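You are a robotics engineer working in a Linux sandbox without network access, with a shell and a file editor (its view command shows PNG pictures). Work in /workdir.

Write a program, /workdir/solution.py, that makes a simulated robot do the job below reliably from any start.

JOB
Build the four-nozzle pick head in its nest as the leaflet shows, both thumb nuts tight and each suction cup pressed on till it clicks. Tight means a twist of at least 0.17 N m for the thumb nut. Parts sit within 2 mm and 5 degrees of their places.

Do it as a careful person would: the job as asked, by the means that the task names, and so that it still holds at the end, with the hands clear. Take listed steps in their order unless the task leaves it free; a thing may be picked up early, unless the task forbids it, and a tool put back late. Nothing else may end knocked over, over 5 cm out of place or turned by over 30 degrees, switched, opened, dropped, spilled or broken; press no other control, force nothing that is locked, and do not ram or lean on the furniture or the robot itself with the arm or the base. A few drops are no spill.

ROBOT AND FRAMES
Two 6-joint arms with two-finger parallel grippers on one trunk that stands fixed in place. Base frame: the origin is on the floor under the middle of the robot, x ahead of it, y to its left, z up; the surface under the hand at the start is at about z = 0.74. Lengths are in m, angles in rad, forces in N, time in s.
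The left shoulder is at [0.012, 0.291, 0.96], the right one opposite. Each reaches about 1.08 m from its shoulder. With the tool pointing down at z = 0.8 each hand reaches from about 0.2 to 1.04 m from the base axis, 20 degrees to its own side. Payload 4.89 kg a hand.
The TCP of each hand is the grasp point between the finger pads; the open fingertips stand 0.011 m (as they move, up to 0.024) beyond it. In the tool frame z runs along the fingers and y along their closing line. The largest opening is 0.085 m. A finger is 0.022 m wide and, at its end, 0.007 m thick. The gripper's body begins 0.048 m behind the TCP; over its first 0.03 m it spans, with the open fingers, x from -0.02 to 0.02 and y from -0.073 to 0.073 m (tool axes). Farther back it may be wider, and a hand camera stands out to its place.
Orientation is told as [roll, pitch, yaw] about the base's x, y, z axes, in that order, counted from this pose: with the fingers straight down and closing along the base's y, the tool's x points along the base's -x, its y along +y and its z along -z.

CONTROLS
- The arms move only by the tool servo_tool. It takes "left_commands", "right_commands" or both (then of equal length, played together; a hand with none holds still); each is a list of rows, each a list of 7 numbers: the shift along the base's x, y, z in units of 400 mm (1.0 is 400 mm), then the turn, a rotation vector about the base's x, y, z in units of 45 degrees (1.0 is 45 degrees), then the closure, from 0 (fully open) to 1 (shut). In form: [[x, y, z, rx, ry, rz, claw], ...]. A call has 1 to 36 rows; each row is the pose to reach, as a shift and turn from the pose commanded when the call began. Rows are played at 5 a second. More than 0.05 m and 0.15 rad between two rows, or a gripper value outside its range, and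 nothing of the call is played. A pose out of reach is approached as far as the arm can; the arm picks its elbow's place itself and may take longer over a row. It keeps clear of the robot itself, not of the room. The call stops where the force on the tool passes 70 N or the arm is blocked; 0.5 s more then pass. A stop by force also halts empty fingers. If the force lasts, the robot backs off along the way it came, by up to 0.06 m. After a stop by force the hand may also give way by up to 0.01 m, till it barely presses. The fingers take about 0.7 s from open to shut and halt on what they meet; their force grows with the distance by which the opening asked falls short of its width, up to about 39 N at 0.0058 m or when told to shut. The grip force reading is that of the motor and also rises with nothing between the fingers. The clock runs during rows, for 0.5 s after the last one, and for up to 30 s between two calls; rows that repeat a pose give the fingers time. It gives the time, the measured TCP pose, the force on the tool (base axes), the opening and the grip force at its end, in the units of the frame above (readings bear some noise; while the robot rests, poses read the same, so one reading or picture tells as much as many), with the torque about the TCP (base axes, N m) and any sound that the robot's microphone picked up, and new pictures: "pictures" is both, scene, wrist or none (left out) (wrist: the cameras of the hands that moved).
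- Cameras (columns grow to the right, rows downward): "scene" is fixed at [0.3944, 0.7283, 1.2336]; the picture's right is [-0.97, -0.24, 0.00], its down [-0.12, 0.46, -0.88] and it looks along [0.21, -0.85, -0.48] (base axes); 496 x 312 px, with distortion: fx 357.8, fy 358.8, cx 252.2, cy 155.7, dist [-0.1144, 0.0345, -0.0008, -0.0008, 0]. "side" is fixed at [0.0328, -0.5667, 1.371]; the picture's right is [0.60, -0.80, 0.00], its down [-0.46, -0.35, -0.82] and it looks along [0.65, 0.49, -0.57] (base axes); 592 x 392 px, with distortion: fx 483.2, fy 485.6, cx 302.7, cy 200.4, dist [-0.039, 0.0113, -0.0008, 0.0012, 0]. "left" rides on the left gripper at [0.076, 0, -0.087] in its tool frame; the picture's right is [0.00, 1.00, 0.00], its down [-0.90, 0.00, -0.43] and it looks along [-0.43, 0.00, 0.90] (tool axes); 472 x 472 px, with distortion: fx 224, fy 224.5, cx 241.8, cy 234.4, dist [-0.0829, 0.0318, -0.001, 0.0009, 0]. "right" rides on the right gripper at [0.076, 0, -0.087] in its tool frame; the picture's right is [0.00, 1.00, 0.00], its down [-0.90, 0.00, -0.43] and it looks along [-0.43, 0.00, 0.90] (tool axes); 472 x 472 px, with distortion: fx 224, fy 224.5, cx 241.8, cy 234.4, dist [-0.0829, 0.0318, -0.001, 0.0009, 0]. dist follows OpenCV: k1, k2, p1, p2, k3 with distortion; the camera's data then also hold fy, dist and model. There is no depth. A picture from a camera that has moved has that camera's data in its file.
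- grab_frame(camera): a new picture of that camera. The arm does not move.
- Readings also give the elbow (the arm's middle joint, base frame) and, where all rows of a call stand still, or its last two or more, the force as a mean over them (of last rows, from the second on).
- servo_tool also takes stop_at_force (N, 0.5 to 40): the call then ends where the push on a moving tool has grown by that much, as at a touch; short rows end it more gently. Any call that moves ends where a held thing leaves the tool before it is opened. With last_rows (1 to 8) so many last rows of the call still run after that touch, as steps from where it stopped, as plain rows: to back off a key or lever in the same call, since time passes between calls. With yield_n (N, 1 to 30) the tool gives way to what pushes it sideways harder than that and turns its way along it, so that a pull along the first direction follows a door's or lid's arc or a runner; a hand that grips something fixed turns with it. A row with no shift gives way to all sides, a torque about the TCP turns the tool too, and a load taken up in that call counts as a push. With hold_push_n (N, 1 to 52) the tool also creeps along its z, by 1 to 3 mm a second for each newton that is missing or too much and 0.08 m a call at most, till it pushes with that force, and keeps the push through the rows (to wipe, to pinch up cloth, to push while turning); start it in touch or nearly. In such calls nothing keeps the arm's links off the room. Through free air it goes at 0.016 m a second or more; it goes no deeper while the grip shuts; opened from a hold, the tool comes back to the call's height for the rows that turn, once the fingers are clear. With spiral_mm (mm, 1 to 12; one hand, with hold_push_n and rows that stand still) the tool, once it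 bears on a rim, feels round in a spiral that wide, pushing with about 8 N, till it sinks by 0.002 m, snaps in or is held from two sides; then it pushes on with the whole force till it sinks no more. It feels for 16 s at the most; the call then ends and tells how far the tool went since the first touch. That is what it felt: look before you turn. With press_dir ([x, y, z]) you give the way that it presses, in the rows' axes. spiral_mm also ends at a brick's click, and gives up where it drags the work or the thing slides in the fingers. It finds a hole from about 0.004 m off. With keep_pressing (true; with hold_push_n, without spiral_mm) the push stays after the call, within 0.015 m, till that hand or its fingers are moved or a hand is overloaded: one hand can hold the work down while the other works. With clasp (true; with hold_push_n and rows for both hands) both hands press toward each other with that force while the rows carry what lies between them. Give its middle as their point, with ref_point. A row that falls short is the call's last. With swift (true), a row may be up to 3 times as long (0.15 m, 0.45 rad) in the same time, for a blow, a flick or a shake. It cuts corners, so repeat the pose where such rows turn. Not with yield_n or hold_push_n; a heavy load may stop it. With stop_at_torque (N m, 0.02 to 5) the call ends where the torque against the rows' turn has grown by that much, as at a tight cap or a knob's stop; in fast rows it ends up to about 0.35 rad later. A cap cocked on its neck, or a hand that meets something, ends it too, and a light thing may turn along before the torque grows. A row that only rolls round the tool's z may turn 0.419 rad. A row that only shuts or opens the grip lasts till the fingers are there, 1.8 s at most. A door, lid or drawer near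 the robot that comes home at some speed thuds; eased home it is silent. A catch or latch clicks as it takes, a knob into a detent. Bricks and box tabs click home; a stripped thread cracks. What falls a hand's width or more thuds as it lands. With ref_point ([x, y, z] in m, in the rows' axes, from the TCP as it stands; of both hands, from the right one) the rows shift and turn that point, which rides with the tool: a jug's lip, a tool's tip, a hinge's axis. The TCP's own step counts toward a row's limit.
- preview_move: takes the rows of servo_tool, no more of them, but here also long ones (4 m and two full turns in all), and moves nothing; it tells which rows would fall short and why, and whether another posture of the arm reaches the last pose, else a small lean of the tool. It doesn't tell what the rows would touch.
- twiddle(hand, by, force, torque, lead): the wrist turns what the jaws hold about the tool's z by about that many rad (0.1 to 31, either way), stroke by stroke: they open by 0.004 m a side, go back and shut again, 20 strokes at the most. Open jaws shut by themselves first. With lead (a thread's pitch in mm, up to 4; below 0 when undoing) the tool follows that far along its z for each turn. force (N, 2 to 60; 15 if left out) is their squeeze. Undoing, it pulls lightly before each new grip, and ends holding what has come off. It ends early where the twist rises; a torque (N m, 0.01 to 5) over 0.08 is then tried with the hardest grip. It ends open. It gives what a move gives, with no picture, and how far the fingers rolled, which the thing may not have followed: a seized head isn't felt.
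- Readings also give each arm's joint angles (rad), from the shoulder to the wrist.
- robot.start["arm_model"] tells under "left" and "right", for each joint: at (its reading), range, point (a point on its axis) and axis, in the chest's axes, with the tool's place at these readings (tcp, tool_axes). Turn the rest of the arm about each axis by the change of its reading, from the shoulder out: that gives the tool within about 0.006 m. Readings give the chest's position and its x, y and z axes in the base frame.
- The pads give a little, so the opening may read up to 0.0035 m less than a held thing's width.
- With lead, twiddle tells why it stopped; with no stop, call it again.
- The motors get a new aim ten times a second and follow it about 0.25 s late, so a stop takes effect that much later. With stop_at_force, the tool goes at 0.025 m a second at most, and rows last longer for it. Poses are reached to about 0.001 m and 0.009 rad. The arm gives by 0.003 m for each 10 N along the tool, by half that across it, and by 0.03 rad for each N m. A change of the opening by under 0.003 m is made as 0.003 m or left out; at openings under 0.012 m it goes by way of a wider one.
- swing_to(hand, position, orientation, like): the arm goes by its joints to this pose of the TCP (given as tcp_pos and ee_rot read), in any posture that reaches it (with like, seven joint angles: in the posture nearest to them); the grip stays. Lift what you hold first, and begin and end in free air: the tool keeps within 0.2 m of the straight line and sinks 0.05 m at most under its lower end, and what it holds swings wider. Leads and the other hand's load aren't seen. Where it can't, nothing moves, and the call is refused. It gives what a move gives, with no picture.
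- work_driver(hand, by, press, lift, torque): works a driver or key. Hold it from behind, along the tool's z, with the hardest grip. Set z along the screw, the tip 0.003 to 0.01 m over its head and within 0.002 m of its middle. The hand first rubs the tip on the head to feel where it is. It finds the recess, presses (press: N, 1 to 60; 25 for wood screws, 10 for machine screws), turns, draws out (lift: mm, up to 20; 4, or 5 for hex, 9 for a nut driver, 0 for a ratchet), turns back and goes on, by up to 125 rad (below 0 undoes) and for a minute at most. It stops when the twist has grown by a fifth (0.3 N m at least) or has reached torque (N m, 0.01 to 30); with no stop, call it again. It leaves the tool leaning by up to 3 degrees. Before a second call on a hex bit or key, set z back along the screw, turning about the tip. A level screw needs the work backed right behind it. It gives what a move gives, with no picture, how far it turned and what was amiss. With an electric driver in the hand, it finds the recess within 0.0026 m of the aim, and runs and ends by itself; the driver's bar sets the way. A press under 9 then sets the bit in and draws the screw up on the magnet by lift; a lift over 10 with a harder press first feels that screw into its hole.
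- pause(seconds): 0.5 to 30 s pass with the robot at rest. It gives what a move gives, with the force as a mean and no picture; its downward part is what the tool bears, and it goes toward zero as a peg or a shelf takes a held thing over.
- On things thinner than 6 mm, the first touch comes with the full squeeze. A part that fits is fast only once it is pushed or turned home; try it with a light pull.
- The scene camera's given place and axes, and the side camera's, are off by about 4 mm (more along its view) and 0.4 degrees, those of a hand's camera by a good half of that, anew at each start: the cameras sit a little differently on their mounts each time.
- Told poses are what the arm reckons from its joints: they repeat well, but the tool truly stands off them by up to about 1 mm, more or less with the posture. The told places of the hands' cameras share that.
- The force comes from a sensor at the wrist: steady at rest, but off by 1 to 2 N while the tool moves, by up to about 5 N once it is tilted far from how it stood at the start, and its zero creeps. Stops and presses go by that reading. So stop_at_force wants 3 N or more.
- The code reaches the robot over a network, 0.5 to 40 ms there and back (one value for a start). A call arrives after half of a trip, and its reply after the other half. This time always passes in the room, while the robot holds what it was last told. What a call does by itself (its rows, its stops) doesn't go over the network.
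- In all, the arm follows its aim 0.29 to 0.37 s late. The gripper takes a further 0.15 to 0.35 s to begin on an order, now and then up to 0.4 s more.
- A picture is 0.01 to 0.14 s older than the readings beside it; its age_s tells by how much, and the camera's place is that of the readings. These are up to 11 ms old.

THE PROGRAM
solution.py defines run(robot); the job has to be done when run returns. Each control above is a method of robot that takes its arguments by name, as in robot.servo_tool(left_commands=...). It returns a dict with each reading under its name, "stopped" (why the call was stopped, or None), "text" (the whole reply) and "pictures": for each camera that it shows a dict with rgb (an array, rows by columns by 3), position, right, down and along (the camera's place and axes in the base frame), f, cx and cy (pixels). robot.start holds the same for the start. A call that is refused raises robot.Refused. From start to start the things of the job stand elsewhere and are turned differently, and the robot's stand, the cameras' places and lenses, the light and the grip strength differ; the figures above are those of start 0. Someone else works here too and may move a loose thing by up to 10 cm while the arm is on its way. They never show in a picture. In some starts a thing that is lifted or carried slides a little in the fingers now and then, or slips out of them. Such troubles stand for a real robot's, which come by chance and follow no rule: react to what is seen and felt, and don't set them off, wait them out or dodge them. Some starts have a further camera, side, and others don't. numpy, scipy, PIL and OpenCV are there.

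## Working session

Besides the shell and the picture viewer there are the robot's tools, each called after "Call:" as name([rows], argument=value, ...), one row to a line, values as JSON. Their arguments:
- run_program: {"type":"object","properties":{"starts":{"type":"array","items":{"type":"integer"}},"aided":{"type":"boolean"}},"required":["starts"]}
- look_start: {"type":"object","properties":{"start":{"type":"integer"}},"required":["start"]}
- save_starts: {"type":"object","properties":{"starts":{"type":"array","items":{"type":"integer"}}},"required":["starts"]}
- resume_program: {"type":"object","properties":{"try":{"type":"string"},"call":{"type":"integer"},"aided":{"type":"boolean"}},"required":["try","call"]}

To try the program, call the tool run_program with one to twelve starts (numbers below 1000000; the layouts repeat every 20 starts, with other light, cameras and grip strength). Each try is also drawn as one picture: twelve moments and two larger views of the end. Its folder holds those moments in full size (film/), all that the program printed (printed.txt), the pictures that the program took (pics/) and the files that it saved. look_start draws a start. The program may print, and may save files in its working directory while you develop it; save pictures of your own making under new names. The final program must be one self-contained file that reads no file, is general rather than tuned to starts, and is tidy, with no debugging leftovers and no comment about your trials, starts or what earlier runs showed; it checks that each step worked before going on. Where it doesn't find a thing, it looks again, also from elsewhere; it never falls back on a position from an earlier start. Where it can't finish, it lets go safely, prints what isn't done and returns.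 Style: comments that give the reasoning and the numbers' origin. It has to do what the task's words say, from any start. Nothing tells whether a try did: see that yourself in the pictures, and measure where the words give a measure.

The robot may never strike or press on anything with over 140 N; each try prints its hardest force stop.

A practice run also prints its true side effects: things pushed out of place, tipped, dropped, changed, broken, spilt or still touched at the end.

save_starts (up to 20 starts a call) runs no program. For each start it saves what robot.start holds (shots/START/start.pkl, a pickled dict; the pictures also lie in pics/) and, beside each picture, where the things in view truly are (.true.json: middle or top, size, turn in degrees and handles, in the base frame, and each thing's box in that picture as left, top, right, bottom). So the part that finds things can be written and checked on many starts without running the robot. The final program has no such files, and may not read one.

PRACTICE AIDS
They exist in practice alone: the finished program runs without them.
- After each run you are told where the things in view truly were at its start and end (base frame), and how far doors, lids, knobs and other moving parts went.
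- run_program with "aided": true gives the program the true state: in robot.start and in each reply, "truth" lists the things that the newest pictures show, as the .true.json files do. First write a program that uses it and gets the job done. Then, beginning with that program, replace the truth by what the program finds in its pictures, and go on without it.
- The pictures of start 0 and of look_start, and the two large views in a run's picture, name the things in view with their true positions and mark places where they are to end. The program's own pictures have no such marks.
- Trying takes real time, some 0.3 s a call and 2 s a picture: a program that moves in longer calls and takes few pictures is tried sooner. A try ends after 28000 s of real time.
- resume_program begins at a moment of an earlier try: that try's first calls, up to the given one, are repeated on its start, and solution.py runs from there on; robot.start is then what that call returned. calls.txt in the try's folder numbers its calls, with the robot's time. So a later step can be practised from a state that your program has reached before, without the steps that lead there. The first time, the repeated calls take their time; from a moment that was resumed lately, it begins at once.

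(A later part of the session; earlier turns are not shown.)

```bash
cd /workdir && cat src/50_find.py src/60_scene.py
```

```text
# ---------------------------------------------------------------- finding things

CELL = 0.002


class Mosaic:
    """The colours on a level plane, blended from the views; those from straight above count most."""

    def __init__(self, views, height, low, high, sharp=12):
        self.low = np.array(low, float)
        x, y = np.meshgrid(np.arange(low[0], high[0], CELL), np.arange(low[1], high[1], CELL), indexing="ij")
        self.points = np.stack([x, y, np.full_like(x, height)], -1)
        total, weight = np.zeros(x.shape + (3,), np.float32), np.zeros(x.shape, np.float32)
        for view in views:
            uv = view.project(self.points)
            share = sample(view.clear, uv) * unit(view.place - self.points)[..., 2] ** sharp
            total += share[..., None] * sample(view.logs, uv)
            weight += share
        self.seen = weight > 0.5 ** sharp
        self.logs = self.seen[..., None] * total / np.maximum(weight, 1e-9)[..., None]

    def best_match(self, image, shape, size, yaws):
        """Where a shape, a function of its own x and y that gives weights, fits an image best:
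        score, place and yaw."""
        x, y = np.meshgrid(*[np.arange(-size, size + 1e-4, CELL, np.float32)] * 2, indexing="ij")
        best = (-np.inf, None, 0.0)
        for yaw in yaws:
            kernel = shape(x * np.cos(yaw) + y * np.sin(yaw), y * np.cos(yaw) - x * np.sin(yaw))
            scores = cv2.filter2D(image.astype(np.float32), -1, kernel.astype(np.float32), borderType=cv2.BORDER_CONSTANT)
            if scores.max() > best[0]:
                best = (scores.max(), self.points[np.unravel_index(scores.argmax(), scores.shape)], yaw)
        return best[0], np.append(best[1][:2], BENCH), best[2]


def framed(half_length, half_width, frame=0.008):
    """Weights for a rectangle that stands out from a frame round it; a perfect match scores 1."""
    def shape(x, y):
        out = np.maximum(np.abs(x) - half_length, np.abs(y) - half_width)
        inside, border, ring = out < 0, (out < 0) & (out > -frame), (out > 0) & (out < frame)
        return 0.5 * inside / inside.sum() + 0.5 * border / border.sum() - ring / ring.sum()
    return shape


def shades(logs):
    """Soft masks for the colours of the job. In these logs the racks read (0.2, 0.2, -0.2), the bar
    (-0.4, -0.35, 0.45) and the nest (-1, 0.15, -0.1); shadows change the light but not the colour."""
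    light, red, blue = np.moveaxis(logs, -1, 0)
    grey = ramp(red - blue, -0.15, 0.0) * ramp(-red, -0.55, -0.35) * ramp(blue, -0.4, -0.22)
    return {DARK: ramp(-light, 0.3, 0.8) * grey,
            STEEL: ramp(red - blue, -0.25, -0.1) * ramp(-red, -0.55, -0.35) * ramp(blue, -0.45, -0.3),
            PALE: ramp(red - blue, 0.1, 0.26) * ramp(light, -0.6, -0.3) * ramp(blue, -0.5, -0.35),
            BLUE: ramp(blue - red, 0.15, 0.55),
            RED: ramp(red, 0.45, 0.9) * ramp(red + blue, 0.2, 0.5),
            BRASS: ramp(-blue, 0.17, 0.3) * ramp(-red - 0.55 * blue, -0.14, -0.06) * ramp(red, 0.02, 0.08)}


FLAT_LOOKS = {"nest": (DARK, 0.112, 0.032, 0.010), "rack": (PALE, 0.084, 0.050, 0.014),
              "shaft rack": (PALE, 0.084, 0.050, 0.018),
              "block": (PALE, 0.087, 0.017, 0.022), "bar": (BLUE, 0.086, 0.013, 0.008)}


def find_flat(kind, views, low, high, known, allowed=None):
    """The best place for a flat thing within an area, apart from the things already known."""
    tint, half_length, half_width, height = FLAT_LOOKS[kind]
    mosaic = Mosaic(views, BENCH + height, low, high)
    taken = distance_to(solids_near([t for t in known if not t.round], mosaic.points[0, 0], 2.0),
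                        mosaic.points * [1, 1, 0]) < 0.002
    if allowed:
        taken |= ~allowed(mosaic.points)
    score, place, yaw = mosaic.best_match(shades(mosaic.logs)[tint] * ~taken, framed(half_length, half_width),
                                          0.124, np.radians(np.arange(-180, 0, 3)))
    thing = Thing(kind, place, turn(UP * yaw))
    thing.score = score
    return thing


def ground(solids, points):
    """The height of what a part would rest on at these places; pegs and studs don't count."""
    height = np.full(points.shape[:-1], BENCH)
    for solid in solids[solids[:, 3] > 0]:
        height = np.where(distance_to(solid[None], points * [1, 1, 0]) < 0, np.maximum(height, solid[6]), height)
    return height


def resting(kind, middle, level, axis=UP):
    """A round part with its axis along `axis`, its middle over a place and its lowest point on a level."""
    thing = Thing(kind, np.append(middle[:2], 0.0) - axis * HEIGHT[kind] / 2, along_axis(axis))
    thing.pos[2] += level - thing.foothold()[2]
    return thing


def fallen_axes(kind):
    """The ways a part can lie: cups slope from lip to body, and a nut may lean on an edge."""
    rings = np.vstack(ROUND[kind][2])
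    slope = (rings[-1, 1] - rings[0, 1]) / (rings[-1, 0] - rings[0, 0]) * ("cup" in kind)
    if kind == "nut":
        return [unit(heading(a) + UP * rise) for a in np.arange(10) * np.pi / 5 for rise in (0.2, 0.7, 1.8)] + [-UP]
    if kind in ("bush", "sleeve"):
        return [heading(a) for a in np.arange(10) * np.pi / 10]
    return [unit(heading(a) + UP * slope) for a in np.arange(20) * np.pi / 10] + [-UP]


def ways_of(thing):
    """Upright parts can only slide; one that has fallen may rest on an edge, so it is free."""
    if not thing.round:
        return FLAT
    if abs(thing.axis[2]) > 0.999:
        return SLIDE
    return np.vstack([SLIDE, RISE, np.hstack([np.zeros((2, 3)), 0.2 * thing.axes.T[:2]])])


def best_views(views, point, count=6):
    """The nearest views of a point, passing over those from a direction already taken."""
    chosen = []
    for view in sorted((v for v in views if v.sees(point)), key=lambda v: np.linalg.norm(v.place - point)):
        if all(unit(view.place - point) @ unit(v.place - point) < 0.985 for v in chosen):
            chosen.append(view)
    return chosen[:count]


def scan(thing, views, solids, radius):
    """Slides a part over the ground round its place, to where its outline has the most contrast."""
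    steps = np.arange(-radius, radius + 1e-4, 0.0015)
    shifts = np.stack([*np.meshgrid(steps, steps), np.zeros((len(steps),) * 2)], -1).reshape(-1, 3)
    foothold = thing.foothold()
    shifts[:, 2] = ground(solids, foothold + shifts) - foothold[2]
    total, count = np.zeros(len(shifts)), 1
    for view in views:
        points, normals, tints = visible_outline(thing, view, solids)
        uv = view.project(points) + (view.project(thing.middle + shifts) - view.project(thing.middle))[:, None]
        probe = normals * max(1.2, 0.001 * view.scale(thing.middle))
        fall = contrast(sample(view.logs, uv - probe) - sample(view.logs, uv + probe), tints)
        total, count = total + np.tanh(fall / 0.5).sum(1), count + len(points)
    thing.pos += shifts[total.argmax()]
    thing.score = total.max() / count
    return thing


def rate(thing, views, solids):
    """How well the pictures bear a thing out: the share of its outline that lies on an edge. A round
    part also has to stand out from what is round it there, and to have its colour."""
    votes, colours = [np.zeros(0)], [np.zeros(1)]
    for view in views:
        points, normals, tints = visible_outline(thing, view, solids)
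        if len(points):
            miss, found = find_edges(view, points, normals, tints, 2)
            scale = view.scale(thing.middle)
            slack = 0.5 + 0.0003 * scale            # edge noise plus the arm's own error
            votes.append(found * np.exp(-0.5 * (miss / slack) ** 2))
            if thing.round:
                tint = ROUND[thing.kind][0]
                inner, outer = (sample(view.logs, view.project(points) + normals * by * scale) for by in (-0.002, 0.0025))
                votes[-1] *= ramp(contrast(inner - outer, tints), 0.05, 0.27) if tint != STEEL else 1
                colours.append(shades(inner)[tint][(tints == tint).all(1)])
    votes = np.concatenate(votes)
    return votes.sum() / max(len(votes), 20) * (ramp(np.concatenate(colours).mean(), 0.15, 0.5) if thing.round else 1)


SURE = 0.6          # parts rate 0.6 to 0.95 where they are, and other shapes below 0.5


def identify(kinds, place, views, fixtures, radius=0.009, first=None):
    """The best guess at which of these kinds rests near a place, and how. Most stand upright."""
    views, solids = best_views(views, place), solids_near(fixtures, place, 0.1)
    best = Thing(kinds[0], place)
    for fallen in (False, True):
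        guesses = [scan(resting(kind, place, ground(solids, place), axis), views[:4 if fallen else 6], solids, radius)
                   for kind in kinds for axis in (fallen_axes(kind) if fallen else [UP])]
        blank = max(t.score for t in guesses) < 0.04
        if first and fallen != first.upright:
            guesses.append(first)
        for thing in sorted(guesses, key=lambda t: -t.score)[:4]:
            if thing.score > 0.05:
                refine(thing, views, solids, ways_of(thing), (4, 3, 2, 2, 1.5) if fallen else (3, 2, 1.5))
                if fallen and not thing.lying:
                    thing = resting(thing.kind, thing.middle, ground(solids, thing.middle), UP * np.sign(thing.axis[2]))
                    refine(thing, views, solids, SLIDE)
                sunk = -distance_to(solids, np.vstack(thing.hulls())).min()
                thing.score = rate(thing, views, solids) * ramp(-sunk, -0.004, -0.0025)
                best = max(best, thing, key=lambda t: t.score)
        if best.score > SURE + 0.1 or blank:
            break
    return best


def find_parts(wanted, views, low, high, known, allowed):
    """Up to wanted[kind] loose parts of each kind in an area. Colour blobs give the candidates,
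    and their outlines in the pictures decide."""
    mosaic = Mosaic(views, BENCH + 0.016, low, high, sharp=6)
    fixtures = [t for t in known if not t.round]
    free = allowed(mosaic.points) & mosaic.seen
    for thing in known:
        if thing.round or thing.kind == "block":
            free &= distance_to(thing.solids(), mosaic.points * [1, 1, 0]) > 0.001
    found = []
    for tint in (RED, BRASS, BLUE, DARK):
        kinds = [kind for kind in wanted if wanted[kind] and ROUND[kind][0] == tint]
        image = shades(mosaic.logs)[tint]
        for thing in fixtures if kinds else []:
            # On a fixture of its own colour a part only shows as a darker spot.
            on = distance_to(thing.solids(), mosaic.points * [1, 1, 0])
            if (thing.kind, tint) in (("nest", DARK), ("bar", BLUE)) and (on < -0.003).any():
                light = mosaic.logs[..., 0]
                image = np.where(on < 0.002, image * ramp(np.median(light[on < -0.003]) - light, 0.05, 0.4), image)
        # What a 30 mm square of the colour explains is no small part.
        image = ndimage.gaussian_filter(image * free, 2.2)
        blobs = image - np.maximum(ndimage.grey_opening(image, 15), 0.5 * ndimage.gaussian_filter(image, 7))
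        peaks = np.argwhere((blobs == ndimage.maximum_filter(blobs, 7)) & (blobs > 0.06))
        peaks = sorted(map(tuple, peaks), key=lambda peak: -blobs[peak])
        for peak in peaks[:24]:
            short = [kind for kind in kinds if sum(t.kind == kind and t.score > SURE for t in found) < wanted[kind]]
            if short and all(np.linalg.norm((t.middle - mosaic.points[peak])[:2]) > 0.012 for t in found if t.score > SURE):
                found.append(identify(kinds, mosaic.points[peak], views, fixtures))
    parts = []
    for thing in sorted(found, key=lambda t: -t.score):
        apart = all(np.linalg.norm(thing.middle - t.middle) > 0.012 for t in parts + known if t.round)
        if thing.score > 0.3 and apart and sum(t.kind == thing.kind for t in parts) < wanted[thing.kind]:
            parts.append(thing)
    find_parts.all = found
    return parts


def groove_on_top(bush, views):
    """Whether the end taken as a bush's top is the one with the groove, a dark line 20.7 mm up."""
    around, along = np.linspace(-0.9, 0.9, 9)[:, None, None], np.arange(-2.4, 2.5, 0.4)[:, None] / 1000
    dips = np.zeros(2)
    for view in views:
        front = unit(bush.local(view.place) * [1, 1, 0])
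        wall = 0.008 * (np.cos(around) * front + np.sin(around) * cross(UP, front))
        for end, height in enumerate((0.0207, HEIGHT["bush"] - 0.0207)):
            points = bush.world(wall + UP * (height + along))
            light = sample(view.logs[..., 0], view.project(points)).mean(0)
            dips[end] += view.sees(points).all() * (min(light[:5].max(), light[-5:].max()) - light[3:-3].min())
    groove_on_top.dips = dips
    return dips[0] >= dips[1]


def find_leaflet(views, nest):
    """The middle of the leaflet's lower edge and its yaw: 0.424 m of white with the bench before it."""
    def shape(x, y):
        board, before = (np.abs(x) < 0.212) & (y > 0) & (y < 0.02), (np.abs(x) < 0.222) & (y > -0.01) & (y < 0.02)
        return board / board.sum() - (before & ~board) / (before & ~board).sum()
    mosaic = Mosaic(views, BENCH + 0.003, nest.pos[:2] + [0.06, -0.4], nest.pos[:2] + [0.36, 0.4])
    _, place, yaw = mosaic.best_match(shades(mosaic.logs)[PALE], shape, 0.224, np.radians(np.arange(-110, -69, 2)))
    return Thing("leaflet", place, turn(UP * yaw))


# ---------------------------------------------------------------- room for the hand

LEAFLET_LEAN = 0.57         # it leans back by this much for each metre of height
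WALL = 0.19                 # behind the leaflet's lower edge


@functools.lru_cache(None)
def hand_points(gap_mm, fine):
    """Points on the hand's surface in the tool frame, and how uncertain the outline is at each."""
    points, doubt = [], []
    for box in hand_boxes(gap_mm / 1000):
        fingertip = box[5] > 0
        spacing = (0.004 if fingertip else 0.009) * (1 if fine else 2)
        ticks = [np.linspace(a, b, int(np.ceil((b - a) / spacing)) + 1) for a, b in box.reshape(3, 2)]
        grid = np.stack(np.meshgrid(*ticks), -1).reshape(-1, 3)
        points.append(grid[((grid == box[::2]) | (grid == box[1::2])).any(1)])
        doubt.append(np.full(len(points[-1]), 0.0 if fingertip else 0.003))
    return np.vstack(points), np.concatenate(doubt)


class Scene:
    """What is known to be on the bench."""

    def __init__(self):
        self.things, self.leaflet = [], None
        self.strange = np.zeros((0, 7))     # solids over whatever else the survey showed

    def all(self, *kinds):
        return [thing for thing in self.things if thing.kind in kinds]

    def loose(self, *kinds):
        return [thing for thing in self.all(*kinds) if not thing.fitted]

    def one(self, kind):
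        return self.all(kind)[0]

    def solids(self, point, radius, without=()):
        near = np.hypot(*(self.strange[:, :2] - point[:2]).T) < radius
        return np.vstack([solids_near([t for t in self.things if t not in without], point, radius), self.strange[near]])

    def before_leaflet(self, points):
        """Distance from the leaflet and from the wall behind it."""
        x, y, z = np.moveaxis(self.leaflet.local(points), -1, 0)
        face = (LEAFLET_LEAN * z - y) / np.hypot(1, LEAFLET_LEAN)
        side = np.abs(x) - 0.214
        return np.minimum(np.where(np.minimum(face, side) > 0, np.hypot(face, side), np.maximum(face, side)), WALL - y)

    def note_strangers(self, mosaic):
        """Covers what is neither bench nor a known thing with posts. Their height isn't seen, so it is
        taken as 30 mm and rises toward the middle of a large patch, up to 0.15 m."""
        known = distance_to(solids_near(self.things, mosaic.points[0, 0], 2.0), mosaic.points * [1, 1, 0]) < 0.016
        odd = (np.hypot(mosaic.logs[..., 1], mosaic.logs[..., 2]) > 0.15) & ~known & (self.before_leaflet(mosaic.points) > 0.012)
        depth = ndimage.distance_transform_edt(ndimage.binary_opening(odd, iterations=2)) * CELL
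        depth = ndimage.maximum_filter(depth, 7)[3::7, 3::7]
        places, tops = mosaic.points[3::7, 3::7][depth > 0], np.clip(depth[depth > 0], 0.03, 0.15)
        self.strange = np.column_stack([places[:, :2], np.zeros((len(tops), 3)), np.full(len(tops), 0.009), BENCH + tops])

    def room(self, arm, pose, gap, solids):
        """The hand's clearance at a pose from what stands up beside it; below zero if it is out of
        reach, or within 1 mm of what lies under the fingertips."""
        if not (arm.reaches(*pose) and arm.reaches(pose[0] + UP * 0.05, pose[1])):
            return -1.0
        local, doubt = hand_points(round(gap * 1000), True)
        points = pose[0] + local @ pose[1].T
        _, _, elbow, first_joint, wrist, _ = arm.posture(*pose)
        joints = np.array([first_joint, wrist, (first_joint + wrist) / 2, 0.75 * first_joint + 0.25 * elbow])
        # The wrist's housings reach 60 mm from their axes.
        points, doubt = np.vstack([points, joints]), np.append(doubt, [0.075] * len(joints))
        lows = points[:, 2] - doubt
        near = lows < solids[:, 6].max(initial=0) + 0.012
        under = solids[:, 6] < lows.min() + 0.001
        below, beside = (np.min(distance_to(solids[which], points[near]) - doubt[near], initial=1) for which in (under, ~under))
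        if min(below, lows.min() - BENCH) < 0.001:
            return -0.001
        return min(beside, np.min(self.before_leaflet(points) - doubt) - 0.003, 0.012)

    def lift_needed(self, points, solids, margin):
        """How far points have to rise to pass over everything by a margin."""
        x, y, z = self.leaflet.local(points).T
        lift = max(margin - z.min(), np.max(np.minimum((y + margin) / LEAFLET_LEAN, 0.29) - z,
                                            where=np.abs(x) < 0.214 + margin, initial=0))
        points = points[points[:, 2] < solids[:, 6].max(initial=0) + margin]
        for top in np.unique(solids[:, 6]):
            over = distance_to(solids[solids[:, 6] == top], points * [1, 1, 0]) < margin
            lift = np.max(top + margin - points[:, 2], where=over, initial=lift)
        return lift

    def route(self, arm, end, load=None):
        """Poses from the hand's aim to `end`: straight up, across as low as what stands between allows,
        so that a part which slips doesn't fall far, and straight down. `load` is the held thing with
        its pose in the tool frame."""
        local = hand_points(round(arm.gap * 1000), False)[0]
        if load:
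            local = np.vstack([local, load.corners()])
        line = [arm.aim] + arm.line(arm.aim, end, speed=0.3)
        heights = []
        for pos, axes in line:
            solids = self.solids(pos, 0.13)
            heights.append(pos[2] + self.lift_needed(pos + local @ axes.T, solids, 0.012))
        # Neighbouring poses share their need, as the arm lags and rounds its corners.
        heights = ndimage.maximum_filter1d(heights, 5, mode="nearest")
        for _ in range(12):
            heights = np.maximum(heights, ndimage.maximum_filter1d(heights, 3, mode="nearest") - 0.012)
        across = [(np.append(pos[:2], z), axes) for (pos, axes), z in zip(line, heights)]
        poses = []
        if across[0][0][2] > arm.aim[0][2] + 0.002:
            poses += arm.line(arm.aim, across[0], speed=0.6) + across[:1]
        poses += across[3:-1:3] + across[-1:]
        if across[-1][0][2] > end[0][2] + 0.0002:
            poses += across[-1:] * 2 + arm.line(across[-1], end, speed=0.5)
        return poses
```

```bash
cd /workdir && cat src/65_plan.py src/70_survey.py
```

```text
# ---------------------------------------------------------------- choosing a grip

# In mm: the height on a part that the pads have to cover, the height that they have to stay above
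# while it is fitted, its width there, and how far it goes from meeting its counterpart to its seat.
GRIPS = {kind: np.array(row) / 1000 for kind, row in {
    "block": (18, 9, 34, 6), "bush": (22, 17.5, 16, 14), "shaft": (53, 45, 8, 22), "sleeve": (26, 18, 14, 50),
    "bar": (6, 1.5, 26, 22), "nut": (11, 4, 24.5, 8), "black cup": (20, 6, 20, 9.5), "blue cup": (20, 6, 16, 9.5),
}.items()}
YAWS = np.arange(-12, 12) * np.pi / 12
PAD = 0.011                 # half a finger's width
MAX_TILT = np.radians(57)   # beyond this the hand's body comes down on the bench


class Move:
    """One pick and place. The arm takes `thing` with the tool at `grip`, holds it as `load` (its pose
    in the tool frame), and leaves it as `target` with the tool turned to `axes`."""

    def __init__(self, arm, thing, grip, load, width, opening):
        self.arm, self.thing, self.grip, self.load = arm, thing, grip, load
        self.width, self.opening = width, opening
        self.target = self.axes = None

    release = property(lambda self: (self.target.pos - self.axes @ self.load.pos, self.axes))


def holds(thing, lay):
    """The ways to take a thing with a level closing line, as rows: the thing (a sleeve either way
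    round), the tool's yaw, the turn about the closing line that stands it up or lays it down, the
    point that the pads cover, how far the fingertips may pass that point, and the width."""
    cover, above, width, _ = GRIPS[thing.kind]
    if not thing.round:
        # A grip off the middle lets the block's weight turn it in the fingers; the bar is light.
        shifts = (0, 0.012, -0.012) if thing.kind == "block" else (0, 0.026, -0.026, 0.05, -0.05)
        return [(thing, thing.yaw + half, 0.0, thing.world([x, 0, cover]), cover - above, width)
                for x in shifts for half in (0, np.pi)]
    rows = []
    for part in (thing, thing.flipped())[:1 + (thing.kind == "sleeve" and thing.lying)]:
        lean, toward = np.arccos(np.clip(part.axis[2], -1, 1)), np.arctan2(part.axis[1], part.axis[0])
        # A part on its head is taken by what is then its upper end.
        point = part.world(UP * (cover if lean < 2.0 else 0.0045))
        flat = np.pi / 2 if lay else 0.0
        rows += [(part, yaw + half, sign * (lean - flat), point, cover - above, width)
                 for yaw in ([toward] if part.lying else YAWS) for half, sign in ((0, 1), (np.pi, -1))
                 if sign > 0 or not part.upright]
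    if lay and abs(thing.axis[2]) < 0.25:
        # End to end, for a part that lies in a pocket or against something.
        rows += [(thing, toward + side, 0.0, thing.middle + UP * 0.003, 0.009, HEIGHT[thing.kind])
                 for side in (np.pi / 2, -np.pi / 2)]
    return rows


def pad_place(limits, deepest):
    """Where the middle of the fingertips should be, along the tool's x and z, from the point to be
    covered, and how far that point then is from the pad's edges. Each limit is a tilt of the tool
    and how far below the point the pads may reach at that tilt."""
    x = np.linspace(-0.008, 0.008, 33)
    z = np.min([(below - x * np.sin(-tilt) - PAD * abs(np.sin(tilt))) / np.cos(tilt) for tilt, below in limits], 0)
    z = np.minimum(z, deepest)
    inside = np.minimum(z, PAD - np.abs(x))
    best = np.argmax(np.minimum(inside, 0.005) + 0.1 * z - 0.05 * np.abs(x))
    return np.array([x[best], 0.0, z[best]]), inside[best]


def placed(load, axes, target):
    """Where a load ends when it is left at a target with the tool turned to `axes`."""
    thing = Thing(load.kind, target.pos, axes @ load.axes)
    thing.fitted = target.fitted
    if thing.round and not thing.upright:
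        thing = resting(load.kind, target.pos, target.pos[2], thing.axis)
    return thing


def find_release(scene, move, yaw, tilt, targets, need):
    """Sets the move's target and last pose to the first that leaves the hand `need` of room. At the
    pick head the fingers close across the block if they can, as its parts stand close together."""
    for target in targets:
        solids = scene.solids(target.pos, 0.3, [move.thing])
        across = sorted([target.yaw, target.yaw + np.pi], key=lambda y: abs(wrap(y - yaw)))
        others = sorted(YAWS[::2], key=lambda y: abs(wrap(y - yaw)))
        if move.load.round and not target.fitted:
            across = [yaw]
        for turned in across + others * (move.load.round and not (target.fitted and target.kind == "nut")):
            move.axes = tool_axes(turned, tilt)
            move.target = placed(move.load, move.axes, target)
            # A part is only laid down where, and so turned that, it can be stood up next.
            if scene.room(move.arm, move.release, move.opening, solids) >= need and (
                    move.target.upright or plan_move(scene, [move.arm], move.target, [target], need=0.004)):
                return True
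    return False


def plan_move(scene, arms, thing, targets, lay=False, need=0.0012):
    """The plainest move of a thing to one of the targets that leaves `need` of room round the
    fingers, or None. It ends upright, or lying with `lay`. The first arm is preferred."""
    cover, above, _, _ = GRIPS[thing.kind]
    goal = targets[0]
    level = thing.foothold()[2] if thing.round else thing.pos[2]
    options = []
    for part, yaw, over, point, deepest, width in holds(thing, lay):
        left_at = placed(Thing(part.kind, part.pos, tool_axes(yaw, over).T @ part.axes), tool_axes(yaw), goal)
        height = left_at.world(part.local(point))[2] - goal.pos[2]
        below = height - (above if goal.fitted else 0.0015)
        for tilt in over / 2 + np.radians([0, 8, -8, 16, -16, 26, -26, 45, -45]):
            # A nut has to be held square for the wrist to screw it on.
            if max(abs(tilt), abs(tilt - over)) > MAX_TILT or (goal.fitted and goal.kind == "nut" and abs(tilt) + abs(over) > 0.01):
                continue
            for lift in (0.0015, 0.0045, 0.0072):
                tip, inside = pad_place([(tilt, point[2] - level - lift), (tilt - over, below)], deepest)
                if inside > 0.0022:
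                    turned = abs(wrap(yaw - goal.yaw, np.pi)) if goal.fitted else abs(wrap(yaw))
                    cost = (3 * abs(tilt - over / 2) + 30 * lift - 400 * min(inside, 0.004) + 0.2 * turned
                            + 20 * np.hypot(*part.local(point)[:2]))
                    options += [(cost + 0.4 * k + 0.05 * abs(wrap(yaw - np.arctan2(*-arm.aim_axes[1::-1, 0]))),
                                 arm, part, yaw, tilt, over, point, tip, width) for k, arm in enumerate(arms)]
    solids, tried, dead_ends = scene.solids(thing.middle, 0.3, [thing]), set(), set()
    for _, arm, part, yaw, tilt, over, point, tip, width in sorted(options, key=lambda option: option[0]):
        axes = tool_axes(yaw, tilt)
        pos = point + axes @ (tip - UP * tip_reach(width))
        load = Thing(part.kind, (part.pos - pos) @ axes, axes.T @ part.axes)
        held = (arm.side, *np.round(load.pos, 4), round(tilt - over, 2))
        if held in dead_ends or (held, yaw) in tried:
            continue
        tried.add((held, yaw))
        for opening in (width + 0.010, width + 0.006):
            if scene.room(arm, (pos, axes), opening, solids) >= need:
                move = Move(arm, thing, (pos, axes), load, width, opening)
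                if find_release(scene, move, yaw, tilt - over, targets, min(need, 0.002)):
                    return move
                dead_ends.add(held)
                break
    return None


def free_places(scene, arms, thing):
    """A few roomy places for a part on the open bench before the nest, which both arms reach. A
    shaft doesn't stand by itself, so its places are the rack's empty holes."""
    nest = scene.one("nest").pos
    grid = np.stack(np.meshgrid(np.arange(0.40, nest[0] + 0.1, 0.015), nest[1] + np.arange(-0.25, 0.25, 0.015), [BENCH]), -1)
    grid = grid.reshape(-1, 3)
    solids = scene.solids(nest, 1.0, [thing])
    places = []
    for axes in [np.eye(3)] if thing.round else [turn(UP * yaw) for yaw in (0, -np.pi / 2, -np.pi / 4, np.pi / 4)]:
        body = Thing(thing.kind, np.zeros(3), axes).corners()[::5] * [1, 1, 0]
        clear = np.minimum(distance_to(solids, grid[:, None] + body).min(1), scene.before_leaflet(grid) - 0.1)
        far = np.max([np.linalg.norm((grid - arm.base)[:, :2], axis=1) for arm in arms], 0)
        merit = np.minimum(clear, 0.06) - 0.06 * np.linalg.norm(grid - thing.middle, axis=1) - np.maximum(far - 0.72, 0) / 4
        for _ in range(4):
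            best = merit.argmax()
            if clear[best] > 0.012:
                places.append((merit[best], Thing(thing.kind, grid[best], axes)))
            merit = np.where(np.linalg.norm(grid - grid[best], axis=1) < 0.05, -1, merit)
    return [place for _, place in sorted(places, key=lambda row: -row[0])]


# ---------------------------------------------------------------- looking round

PARTS = {"bush": 4, "shaft": 4, "sleeve": 2, "nut": 2, "black cup": 2, "blue cup": 2}
FLAT_PARTS = ("shaft rack", "rack", "block", "bar")


class Watcher:
    """Moves the hands about and keeps the scene up to date from their cameras."""

    def __init__(self, robot):
        self.link = Link(robot)
        self.arms = [Arm(self.link, "left"), Arm(self.link, "right")]
        self.scene = Scene()
        self.area = None                    # the low and high corners of where the parts can be

    def arms_for(self, point):
        """Both arms, the nearer first; one that is out already saves parking it."""
        return sorted(self.arms, key=lambda arm: np.linalg.norm(point - arm.base) + 0.1 * self.parked(arm))

    def parked(self, arm):
        return arm.aim[0][1] * arm.sign > 0.54 and arm.aim[0][0] < 0.4

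    def park(self, arm):
        if not self.parked(arm):
            arm.play(self.scene.route(arm, (np.array([0.36, 0.56 * arm.sign, 0.98]), tool_axes(0.0))))

    def go(self, arm, pose, load=None):
        """Takes a hand to a pose, with the other one out of its way."""
        self.park(self.arms[arm is self.arms[0]])
        stopped = arm.play(self.scene.route(arm, pose, load))
        if stopped:
            raise Setback(f"the {arm.side} hand was stopped: {stopped}")

    def within_reach(self, arm, pose):
        """A pose for a picture, raised over what stands there and drawn toward the shoulder as needed."""
        pos, axes = pose
        while arm.posture(pos, axes)[0] < 0.02 and np.linalg.norm((pos - arm.base)[:2]) > 0.5:
            pos = pos + 0.01 * unit((arm.base - pos) * [1, 1, 0])
        if self.scene.leaflet:
            points = pos + hand_points(round(arm.gap * 1000), False)[0] @ axes.T
            pos = pos + UP * self.scene.lift_needed(points, self.scene.solids(pos, 0.13), 0.02)
        return pos, axes

    def peer(self, arm, point, height, back, side=0.0, tilt=0.0):
        """A view of a point from `back` before it; `side` swings the camera round it from the shoulder's side."""
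        yaw = np.arctan2(*(point - arm.base)[1::-1]) + side
        self.go(arm, self.within_reach(arm, camera_at(point + UP * height - back * heading(yaw), yaw, tilt)))
        return look(arm)

    def look_down(self, places):
        """A view from each hand, with its camera at these places."""
        move_both(self.arms, [self.within_reach(arm, camera_at(place, 0.0)) for arm, place in zip(self.arms, places)])
        return [look(arm) for arm in self.arms]

    def sweep(self, middle, height=1.02):
        """Sixteen views, two at a time, of the bench round the nest."""
        views, pairs = [], [(0.33, -0.11), (0.11, -0.33)]
        for ahead in (0.10, -0.03, -0.16, -0.27):
            for pair in pairs:
                views += self.look_down([[middle[0] + ahead, np.clip(middle[1], -0.08, 0.08) + y, height] for y in pair])
            pairs.reverse()
        return views

    def open_bench(self, points):
        """Leaves out the leaflet, whose drawings have the parts' colours."""
        x, y, _ = np.moveaxis(self.scene.leaflet.local(points), -1, 0)
        return (y < -0.004) | (np.abs(x) > 0.225 + 0.6 * y)

    def survey(self):
        """Finds the nest from high up and the rest from 0.28 m over the bench, and calibrates the
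        cameras on the flat things."""
        scene = self.scene
        views = self.look_down([[0.60, 0.16, 1.12], [0.60, -0.16, 1.12]])
        x, y, _ = find_flat("nest", views, (0.4, -0.4), (0.9, 0.4), []).pos
        views += self.sweep((x, y))
        self.area = np.array([x - 0.38, -0.56]), np.array([x + 0.24, 0.52])
        nest = find_flat("nest", views, (x - 0.1, y - 0.25), (x + 0.1, y + 0.25), [])
        scene.things, scene.leaflet = [nest], find_leaflet(views, nest)
        for kind in ("rack", "rack", "block", "bar"):
            scene.things.append(find_flat(kind, views, *self.area, scene.things, self.open_bench))
        max(scene.all("rack"), key=lambda t: t.pos[1]).kind = "shaft rack"
        nest.pos = nest.world([0, 0.002, 0])
        rack = scene.one("shaft rack")
        scene.things += [Thing("shaft", rack.world(hole)) for hole in RACK_HOLES]
        for arm in self.arms[::-1]:
            # Turning the hand about the nest tells a shift of the camera from one of the arm.
            outward = np.arctan2(*(nest.pos - arm.base)[1::-1])
            views += [self.peer(arm, nest.pos, 0.22, back, side, tilt) for back, side, tilt in
                      ((0.05, -1.7, 0.0), (0.12, -outward, -0.35), (0.0, -outward, 0.2), (0.05, 1.7, 0.0))]
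        calibrate(self.arms, [t for t in scene.things if not t.round], views)
        self.take_stock(views, *self.area)
        scene.note_strangers(Mosaic(views, BENCH + 0.01, (x - 0.38, -0.7), (x + 0.3, 0.6)))

    def take_stock(self, views, low, high):
        """Brings the loose things of an area up to date: drops what the views don't bear out, and
        looks there for all that is missing."""
        scene = self.scene
        for thing in list(scene.things):
            if not thing.fitted and thing.kind != "nest" and np.all((low < thing.middle[:2]) & (thing.middle[:2] < high)):
                if self.confirm(thing, best_views(views, thing.middle)) < 0.45:
                    scene.things.remove(thing)
        for kind in FLAT_PARTS:
            if not scene.all(kind):
                thing = find_flat(kind, views, low - 0.06, high + 0.06, scene.things, self.open_bench)
                if self.confirm(thing, best_views(views, thing.middle, 8), (6, 4, 3, 2, 1.5)) > 0.45:
                    scene.things.append(thing)
        for shaft in self.empty_holes():
            if len(scene.all("shaft")) < PARTS["shaft"] and self.confirm(shaft, best_views(views, shaft.middle)) > 0.45:
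                scene.things.append(shaft)
        wanted = {kind: count - len(scene.all(kind)) for kind, count in PARTS.items()}
        if any(wanted.values()):
            scene.things += find_parts(wanted, views, low, high, scene.things, self.open_bench)

    def empty_holes(self):
        """A shaft for each hole of the rack that none is known to stand in."""
        holes = [Thing("shaft", rack.world(hole)) for rack in self.scene.all("shaft rack") for hole in RACK_HOLES]
        return [hole for hole in holes if all(np.linalg.norm(hole.pos - t.pos) > 0.01 for t in self.scene.all("shaft"))]

    def confirm(self, thing, views, reaches=(4, 3, 2, 1.5)):
        """Mends a thing's place from fresh views and rates it there."""
        solids = solids_near([t for t in self.scene.things if t is not thing and not t.round], thing.middle, 0.15)
        if views:
            refine(thing, views, solids, FLAT if thing.lying or not thing.round else SLIDE, reaches)
        thing.score = rate(thing, views, solids)
        return thing.score

    def inspect(self, thing):
        """Takes a close look from two sides at a part that has fallen or is in doubt, and puts what
        it shows in the part's stead."""
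        arm = self.arms_for(thing.middle)[0]
        views = [self.peer(arm, thing.middle, 0.15, 0.035, side) for side in (-0.9, 0.9)]
        self.scene.things.remove(thing)
        found = identify([thing.kind], thing.middle, views, [t for t in self.scene.things if not t.round], first=thing)
        log('inspect', thing.kind, found.pos, found.axis, found.score)
        if found.score > 0.5:
            if found.kind == "bush" and not groove_on_top(found, views):
                found = found.flipped()
            found.views = views
            self.scene.things.append(found)

    def search(self, place):
        """Looks again round a place; what is moved or falls stays within about 0.1 m."""
        arm = self.arms_for(place)[0]
        place = np.append(place[:2], BENCH)
        views = [self.peer(arm, place + 0.07 * heading(angle), 0.25, 0.03) for angle in np.pi * np.array([0.25, 0.75, 1.25, 1.75])]
        self.take_stock(views, place[:2] - 0.15, place[:2] + 0.15)

    def search_all(self, attempt):
        """Looks over the whole bench, from other places at each attempt and farther afield."""
        for arm in self.arms:
            self.park(arm)
        views = self.sweep(self.scene.one("nest").pos[:2] + 0.04 * heading(2.1 * attempt)[:2], 1.02 + 0.02 * attempt)
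        self.take_stock(views, self.area[0] - 0.03 * attempt, self.area[1] + 0.03 * attempt)
```

```bash
cd /workdir && cat src/80_job.py src/dev_hook.py main_dev.py build.sh ed.py devlib.py
```

```text
# ---------------------------------------------------------------- building the pick head

# The leaflet's steps in their order: the part, its place along the block and the height of its foot
# above the block's. Place 1 is at the left as seen from the nest's label.
STEPS = ([("block", 0.0, 0.0)] + [("bush", x, 0.010) for x in PITCHES] + [("shaft", x, 0.014) for x in PITCHES]
         + [("sleeve", x, 0.024) for x in STUDS] + [("bar", 0.0, 0.058)] + [("nut", x, 0.066) for x in STUDS]
         + [("black cup", x, 0.0705) for x in PITCHES[::2]] + [("blue cup", x, 0.0705) for x in PITCHES[1::2]])
NEST_FLOOR = 0.010
TOUCH = 5.0                 # N: well above the force sensor's error in motion
NUT_TORQUE = 0.25           # N m: the 0.17 asked for, with a margin
DOWN = [0.0, 0.0, -1.0]


class Builder(Watcher):
    """Fits the parts one by one, and mends what goes wrong on the way."""

    def __init__(self, robot):
        super().__init__(robot)
        self.carrying = None                # the move under way, while its part is in the hand
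        self.trouble_at = None              # where to look if the step under way fails

    # ---- taking a part

    def pick(self, move):
        arm, thing, (pos, axes) = move.arm, move.thing, move.grip
        self.trouble_at = thing.middle
        arm.set_gap(move.opening)
        lowest_pad = pos[2] + axes[2, 2] * tip_reach(move.width) - abs(axes[2, 0]) * PAD
        top = thing.solids()[:, 6].max() if thing.round else thing.pos[2] + HEIGHT[thing.kind]
        self.go(arm, (pos + UP * (top + 0.012 - lowest_pad), axes))
        view, planned = look(arm), thing.copy()
        self.confirm(thing, [view] + thing.views)
        seen = self.confirm(thing.copy(), [view], ())
        log('hover', thing.kind, arm.side, (thing.middle - planned.middle) * 1000, seen)
        if seen < 0.35 or np.linalg.norm(thing.middle - planned.middle) > 0.004:
            raise Setback(f"the {thing.kind} is not where it was")
        pos, axes = thing.world(planned.local(pos)), thing.axes @ planned.axes.T @ axes
        arm.move(pos, axes, stop_at_force=TOUCH)
        if arm.pos[2] > pos[2] + 0.002:
            raise Setback(f"the fingers met something at the {thing.kind}")
        arm.set_gap(0.0)
        log('grip', (arm.pos - pos) * 1000, arm.gap * 1000)
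        if not 0.55 * move.width < arm.gap < move.width + 0.003:
            arm.set_gap(move.opening)
            raise Setback(f"the fingers missed the {thing.kind}")
        # The jaws centre the part between them; along the pads it stays where it stood.
        move.load.pos += (pos - arm.pos) @ axes * [1, 0, 1]
        self.scene.things.remove(thing)
        self.carrying = move
        look(arm)

    def check_held(self, move):
        if move.arm.gap < 0.55 * move.width:
            raise Setback(f"the {move.load.kind} slipped out of the fingers")

    # ---- leaving it

    def deliver(self, move):
        arm, target = move.arm, move.target
        entry = GRIPS[target.kind][3] if target.fitted else 0.014 * (target.kind == "shaft" and target.upright)
        self.trouble_at = None
        self.go(arm, (move.release[0] + UP * (entry + 0.008), move.axes), move.load)
        self.check_held(move)
        seat = move.release[0]
        if target.fitted:
            seat = seat + self.local_error(look(arm))
            arm.move(seat + UP * (entry + 0.004), stop_at_force=TOUCH)
        if target.fitted and target.kind == "nut":
            self.screw_on(move, seat)
        elif target.fitted and "cup" in target.kind:
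            self.press_on(move, seat)
        else:
            self.lower(move, seat, entry)
        self.let_go(move)
        self.scene.things.append(target)
        self.trouble_at = target.middle
        self.check_placed(move)

    def local_error(self, view):
        """How far the work seems shifted from this pose of the arm, which stands up to 1 mm off its reading."""
        built = [t for t in self.scene.things if t.fitted and not t.round]
        base = (built or self.scene.all("nest"))[-1]
        solids = solids_near([t for t in self.scene.things if t is not base], base.pos, 0.15)
        error = refine(base.copy(), [view], solids, SLIDE).pos - base.pos
        log('local', error * 1000)
        return np.clip(error, -0.0012, 0.0012)

    def lower(self, move, seat, entry):
        """Lowers the part till it bears. If that is on the rim of its hole, the hand feels round for it."""
        arm = move.arm
        for feel in (False, True) if entry else (False,):
            if feel:
                arm.stay(2, hold_push_n=8, spiral_mm=4, press_dir=DOWN)
                log('spiral', (arm.pos - seat) * 1000, arm.link.reply['stopped'])
                self.check_held(move)
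            arm.shift(UP * (seat[2] - 0.003 - arm.aim[0][2]), free=False, stop_at_force=TOUCH)
            log('lower', (arm.pos - seat) * 1000, arm.force, arm.link.reply['stopped'])
            self.check_held(move)
            # A part that has slid down in the fingers bears that much sooner.
            if arm.pos[2] - seat[2] < (min(0.6 * entry, 0.008) or 0.008):
                return
        raise Setback(f"the {move.load.kind} did not go home")

    def press_on(self, move, seat):
        """A cup snaps over its shaft's tip at 10 to 14 N."""
        arm = move.arm
        arm.shift(UP * (seat[2] - arm.aim[0][2]), free=False, stop_at_force=4)
        log('touch', (arm.pos - seat) * 1000)
        for options in ({"hold_push_n": 18}, {"hold_push_n": 24, "spiral_mm": 3}):
            self.check_held(move)
            arm.stay(8, press_dir=DOWN, **options)
            log('press', (arm.pos - seat) * 1000, arm.force, arm.link.heard(), arm.link.reply['stopped'])
            if arm.link.heard("snap", "click"):
                arm.shift(UP * 0.001, free=False)
                return
        raise Setback(f"the {move.load.kind} did not click")

    def screw_on(self, move, seat):
        """The nut takes about six turns of its 1 mm thread from its first touch."""
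        arm = move.arm
        arm.shift(UP * (seat[2] - arm.aim[0][2]), free=False, stop_at_force=4)
        log('touch', (arm.pos - seat) * 1000)
        self.check_held(move)
        rolled = 0.0
        for _ in range(6):
            text = self.link.call("twiddle", hand=arm.side, by=20, force=15, torque=NUT_TORQUE, lead=1.0)["text"]
            arm.take_over()
            rolled += float((re.findall(r"fingers rolled: (-?[\d.]+)", text) or [0])[0])
            log('twiddle', (arm.pos - seat) * 1000, rolled, arm.gap, text[text.find('fingers rolled'):])
            if "rose to the torque" in text:
                return
            if "hold nothing" in text:
                break
            # 5 mm above the plain grip the pads still cover the knurl and sweep over the next shaft.
            arm.move(seat + UP * 0.005, free=False, stop_at_force=TOUCH)
        raise Setback("the nut did not come tight")

    def let_go(self, move):
        move.arm.set_gap(max(move.opening, move.arm.gap))
        self.carrying = None

    def check_placed(self, move):
        """Lifts the hand off the part and makes sure from a picture that it is where it belongs."""
        arm, target = move.arm, move.target
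        arm.shift(UP * max(target.solids()[:, 6].max() + 0.03 - arm.aim[0][2], 0.03) if target.round else UP * 0.03, 0.6)
        view, seen = look(arm), target.copy()
        solids = solids_near([t for t in self.scene.things if t is not target], target.middle, 0.12)
        refine(seen, [view], solids, FLAT if seen.lying or not seen.round else SLIDE)
        score = rate(seen, [view], solids)
        log('placed', target.kind, (seen.pos - target.pos) * 1000, score)
        if not target.fitted:
            target.pos, target.axes, target.score = seen.pos, seen.axes, score

    # ---- getting parts ready

    def plan(self, things, targets, lay=False):
        """A move of any of these things: a roomy one if there is one, else a tight one."""
        for need in (0.004, 0.0012):
            for thing in things:
                move = plan_move(self.scene, self.arms_for((2 * thing.middle + targets[0].pos) / 3), thing, targets, lay, need)
                if move:
                    return move
        return None

    def places_for(self, thing, lay=False):
        return self.empty_holes() if thing.kind == "shaft" and not lay else free_places(self.scene, self.arms, thing)

    def in_doubt(self, thing):
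        return thing.round and not thing.views and (thing.score < SURE or not thing.upright)

    def set_aside(self, thing, spared=()):
        """Gets a thing one move nearer to standing free: stands it on a free place, or lays it there,
        or takes away its nearest neighbour."""
        if self.in_doubt(thing):
            return self.inspect(thing)
        for lay in (False, True)[:1 + (not thing.upright)]:
            places = self.places_for(thing, lay)
            move = places and self.plan([thing], places, lay)
            if move:
                log('ASIDE', thing.kind, thing.pos, thing.axis, '->', move.target.pos, move.target.axis)
                self.pick(move)
                return self.deliver(move)
        near = self.near(thing, 0.05, spared)
        if not near:
            self.trouble_at = thing.middle
            raise Setback(f"there is no way to take the {thing.kind}")
        return self.set_aside(near[0], (*spared, thing))

    def near(self, thing, margin, spared=()):
        """The loose small parts within a margin of a thing's footprint, nearest first."""
        rows = [(distance_to(thing.solids(), t.corners() * [1, 1, 0]).min(), t) for t in self.scene.loose(*ROUND)
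                if t is not thing and t not in spared and not (t.kind == "shaft" and t.upright)]
        return [t for distance, t in sorted(rows, key=lambda row: row[0]) if distance < margin]

    def advance(self, goal):
        """Does the next thing toward a goal. Returns whether a part is now fitted there."""
        parts = sorted(self.scene.loose(goal.kind), key=lambda t: (self.in_doubt(t), not t.upright, np.linalg.norm(t.middle - goal.pos)))
        in_the_way = self.near(goal, 0.004) + (self.near(parts[0], 0.001) if not goal.round else [])
        if in_the_way:
            self.set_aside(in_the_way[0])
            return False
        move = self.plan([t for t in parts if not self.in_doubt(t) and (t.upright or t.kind == "shaft")], [goal])
        if not move:
            self.set_aside(parts[0])
            return False
        self.pick(move)
        self.deliver(move)
        return True

    def recover(self):
        """After a setback: puts down what the hand still holds, then looks where it went wrong."""
        move = self.carrying
        if move and move.arm.gap > 0.55 * move.width and move.arm.closure == 1:
            tilt = np.arcsin(-move.axes[2, 0])
            for targets in (self.places_for(move.thing), free_places(self.scene, self.arms, move.thing)):
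                if find_release(self.scene, move, np.arctan2(*-move.axes[1::-1, 0]), tilt, targets, 0.002):
                    return self.deliver(move)
        if move:
            self.trouble_at = move.arm.pos
            self.let_go(move)
        if self.trouble_at is not None:
            self.search(self.trouble_at)
        return None

    def fit(self, goal):
        setbacks = sweeps = 0
        failed = False
        for _ in range(40):
            try:
                if failed:
                    self.recover()
                    failed = False
                if not self.scene.loose(goal.kind):
                    if sweeps == 3:
                        break
                    self.search_all(sweeps)
                    sweeps += 1
                elif self.advance(goal):
                    return True
            except Setback as setback:
                print(f"{setback}; trying again")
                failed, setbacks = True, setbacks + 1
                if setbacks > 8:
                    break
        return False

    def build(self, first=0):
        """Returns the steps that are not done."""
        nest = self.scene.one("nest")
        for k, (kind, x, z) in list(enumerate(STEPS))[first:]:
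            goal = Thing(kind, nest.world([x, 0, NEST_FLOOR + z]), nest.axes)
            goal.fitted = True
            log('==== STEP', k, kind, keep(self))
            if not self.fit(goal):
                return STEPS[k:]
        return []

    def withdraw(self):
        for arm in self.arms:
            self.park(arm)


# ---- development only
import pickle, time, os, sys, glob
class Logged:
    def __init__(s, robot):
        global LG; LG = s
        s._r = robot; s.start = robot.start; s.Refused = robot.Refused; s.n = 0
        s.f = open('log.pkl', 'wb'); pickle.dump(('start', {}, robot.start), s.f)
    def __getattr__(s, name):
        def f(**kw):
            o = getattr(s._r, name)(**kw); s.n += 1
            pickle.dump((name, kw, o), s.f); s.f.flush()
            return o
        return f
def show(a, tag=''):
    o = a.link.reply
    print('%-8s #%d' % (tag, a.link.robot.n), 'p', (a.pos * 1000).round(1), 'F', a.force.round(1), 'T', a.read('wrist_torque').round(2), 'gap %.1f' % (a.gap * 1000), a.read('gripper_force'), o['stopped'] or '', o.get('sound') or '')
def keep(job):
    d = dict(arms=[{k: v for k, v in a.__dict__.items() if k != 'link'} for a in job.arms], area=job.area,
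             things=[dict(t.__dict__, views=[]) for t in job.scene.things], leaflet=job.scene.leaflet.__dict__, strange=job.scene.strange)
    pickle.dump(d, open('state_%d.pkl' % job.link.robot.n, 'wb')); return job.link.robot.n
def restore(job, run, n):
    d = pickle.load(open('/workdir/runs/%s/state_%d.pkl' % (run, n), 'rb'))
    for a, x in zip(job.arms, d['arms']): a.__dict__.update(x)
    def mk(x):
        t = Thing(x['kind'], x['pos']); t.__dict__.update(x); return t
    job.area = d['area']; job.scene.things = [mk(x) for x in d['things']]; job.scene.leaflet = mk(d['leaflet']); job.scene.strange = d['strange']
    job.link.robot.n = n
np.set_printoptions(suppress=True, linewidth=170, precision=4)

LG = None
def log(*a):
    def f(x):
        if isinstance(x, np.ndarray): return '[' + ' '.join('%.3f' % v if np.abs(x).max() < 1.05 and False else '%.4g' % round(v, 3) for v in x) + ']'
        if isinstance(x, (float, np.floating)): return '%.3g' % x
        return str(x).replace('\n', ' / ').replace("; the commanded pose now lies on the row's line, as far along as the tool got", '').replace('the force on the tool changed by as much as was asked', 'touch')[:200]
    with open('dev.txt', 'a') as o: o.write('#%d %.0fs ' % (LG.n if LG else 0, time.process_time()) + ' '.join(map(f, a)) + '\n')
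_print = print
def print(*a, **k):
    _print(*a, **k)
    if LG: log('PRINT', *a)
def run(robot):
    job = Builder(Logged(robot))
    job.survey()
    log('survey', *['%s %.2f' % (t.kind, t.score) for t in job.scene.things])
    left = job.build()
    job.withdraw()
    print('left', left, 'cpu %.0f' % time.process_time(), 'clock', job.link.reply['clock'])
#!/bin/bash
# build.sh [exp file]: dev build
cd /workdir; cat src/[0-9]*.py src/dev_hook.py $1 > solution.py; python3 -m py_compile solution.py
def sub(f,a,b,n=1):
    f='/workdir/src/'+f if '/' not in f else f
    s=open(f).read(); assert s.count(a)>=1,(f,a); open(f,'w').write(s.replace(a,b,n))
import pickle,numpy as np,cv2,glob,json,types,os
def load(run):
    g=glob.glob(f'/workdir/runs/{run}/log.pkl') or glob.glob(f'/workdir/runs/{run}*/log.pkl')
    f=open(g[0],'rb');L=[]
    try:
        while 1:L.append(pickle.load(f))
    except (EOFError,pickle.UnpicklingError): pass
    return L
def lib():
    m=types.ModuleType('sol')
    for f in sorted(glob.glob('/workdir/src/[0-9]*.py')): exec(compile(open(f).read(),f,'exec'),m.__dict__)
    return m
def replay(S,run,upto=None):
    """-> link, arms, views rebuilt from a log"""
    L=load(run); rob=types.SimpleNamespace(start=L[0][2]); link=S.Link(rob)
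    arms={s:S.Arm(link,s) for s in('left','right')}; views=[]
    for i,(n,kw,o) in enumerate(L[1:upto],1):
        if 'clock' in o: link.reply=o
        if n=='grab_frame' and kw['camera'] in arms:
            v=S.View(arms[kw['camera']],o['pictures'][kw['camera']]); v.call=i; views.append(v)
    for v in views: v.refresh()
    return link,arms,views
def truth(s):
    th={}
    for f in glob.glob(f'/workdir/shots/{s%20}/pics/*.true.json'):
        for t in json.load(open(f))['things']: th[(t['name'],tuple(t['centre']))]=t
    return [th[k] for k in sorted(th)]
def tile(ims,cols):
    h=max(i.shape[0] for i in ims);w=max(i.shape[1] for i in ims)
    ims=[i if i.ndim==3 else np.dstack([i]*3) for i in ims]
    ims=[cv2.copyMakeBorder(np.clip(i,0,255).astype('u1'),0,h-i.shape[0]+2,0,w-i.shape[1]+2,0) for i in ims]
    while len(ims)%cols: ims.append(np.zeros_like(ims[0]))
    return np.vstack([np.hstack(ims[i:i+cols]) for i in range(0,len(ims),cols)])
def save(name,rgb): cv2.imwrite('/workdir/v/'+name,np.clip(rgb,0,255).astype('u1')[...,::-1])
np.set_printoptions(suppress=True,linewidth=170,precision=4)
def scene(S,s):
    link,arms,views=replay(S,f'006_start{s}'); th,cal=pickle.load(open(f'/workdir/v/cal{s}.pkl','rb'))
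    for a,(m,o) in zip(arms.values(),cal): a.mount,a.offset=m,o
    for v in views: v.refresh()
    return link,arms,views,[S.Thing(*t) for t in th]
def crop(S,v,c,h=0.03,n=200,things=()):
    u=v.project(c); k=v.scale(c)*h*2/n
    M=np.array([[k,0,u[0]-k*n/2],[0,k,u[1]-k*n/2]])
    im=cv2.warpAffine(v.rgb,M,(n,n),flags=cv2.INTER_CUBIC|cv2.WARP_INVERSE_MAP); im=np.clip(im*150/np.median(v.rgb[...,1][v.clear>0]),0,255).astype('u1').copy()
    for t in things:
        for p in (v.project(t.outline(v)[0])-u)/k+n/2: cv2.circle(im,(int(p[0]*16),int(p[1]*16)),12,(0,255,0),-1,cv2.LINE_AA,4)
    return im
def at(S,run,call):
    """job as it was at the last saved state before call, plus view(c) for the log's pictures"""
    L=load(run); d=f'/workdir/runs/{run}'
    n=max(k for k in (int(f.split('_')[-1][:-4]) for f in glob.glob(d+'/state_*.pkl')) if k<=call)
    st=pickle.load(open(f'{d}/state_{n}.pkl','rb')); S.log=lambda *a:None; S.keep=lambda j:0
    job=S.Builder(types.SimpleNamespace(start=L[0][2]))
    for a,x in zip(job.arms,st['arms']): a.__dict__.update(x)
    def mk(x):
        t=S.Thing(x['kind'],x['pos']); t.__dict__.update(x); return t
    job.area=st['area']; job.scene.things=[mk(x) for x in st['things']]; job.scene.leaflet=mk(st['leaflet']); job.scene.strange=st['strange']
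    def view(c):
        k=c
        while 'clock' not in L[k][2]: k-=1
        job.link.reply=L[k][2]; cam=L[c][1]['camera']; v=S.View(job.arms[cam=='right'],L[c][2]['pictures'][cam]); v.call=c; return v
    def views(lo,hi): return [view(c) for c in range(lo,min(hi+1,len(L))) if L[c][0]=='grab_frame']
    return job,views,L
```

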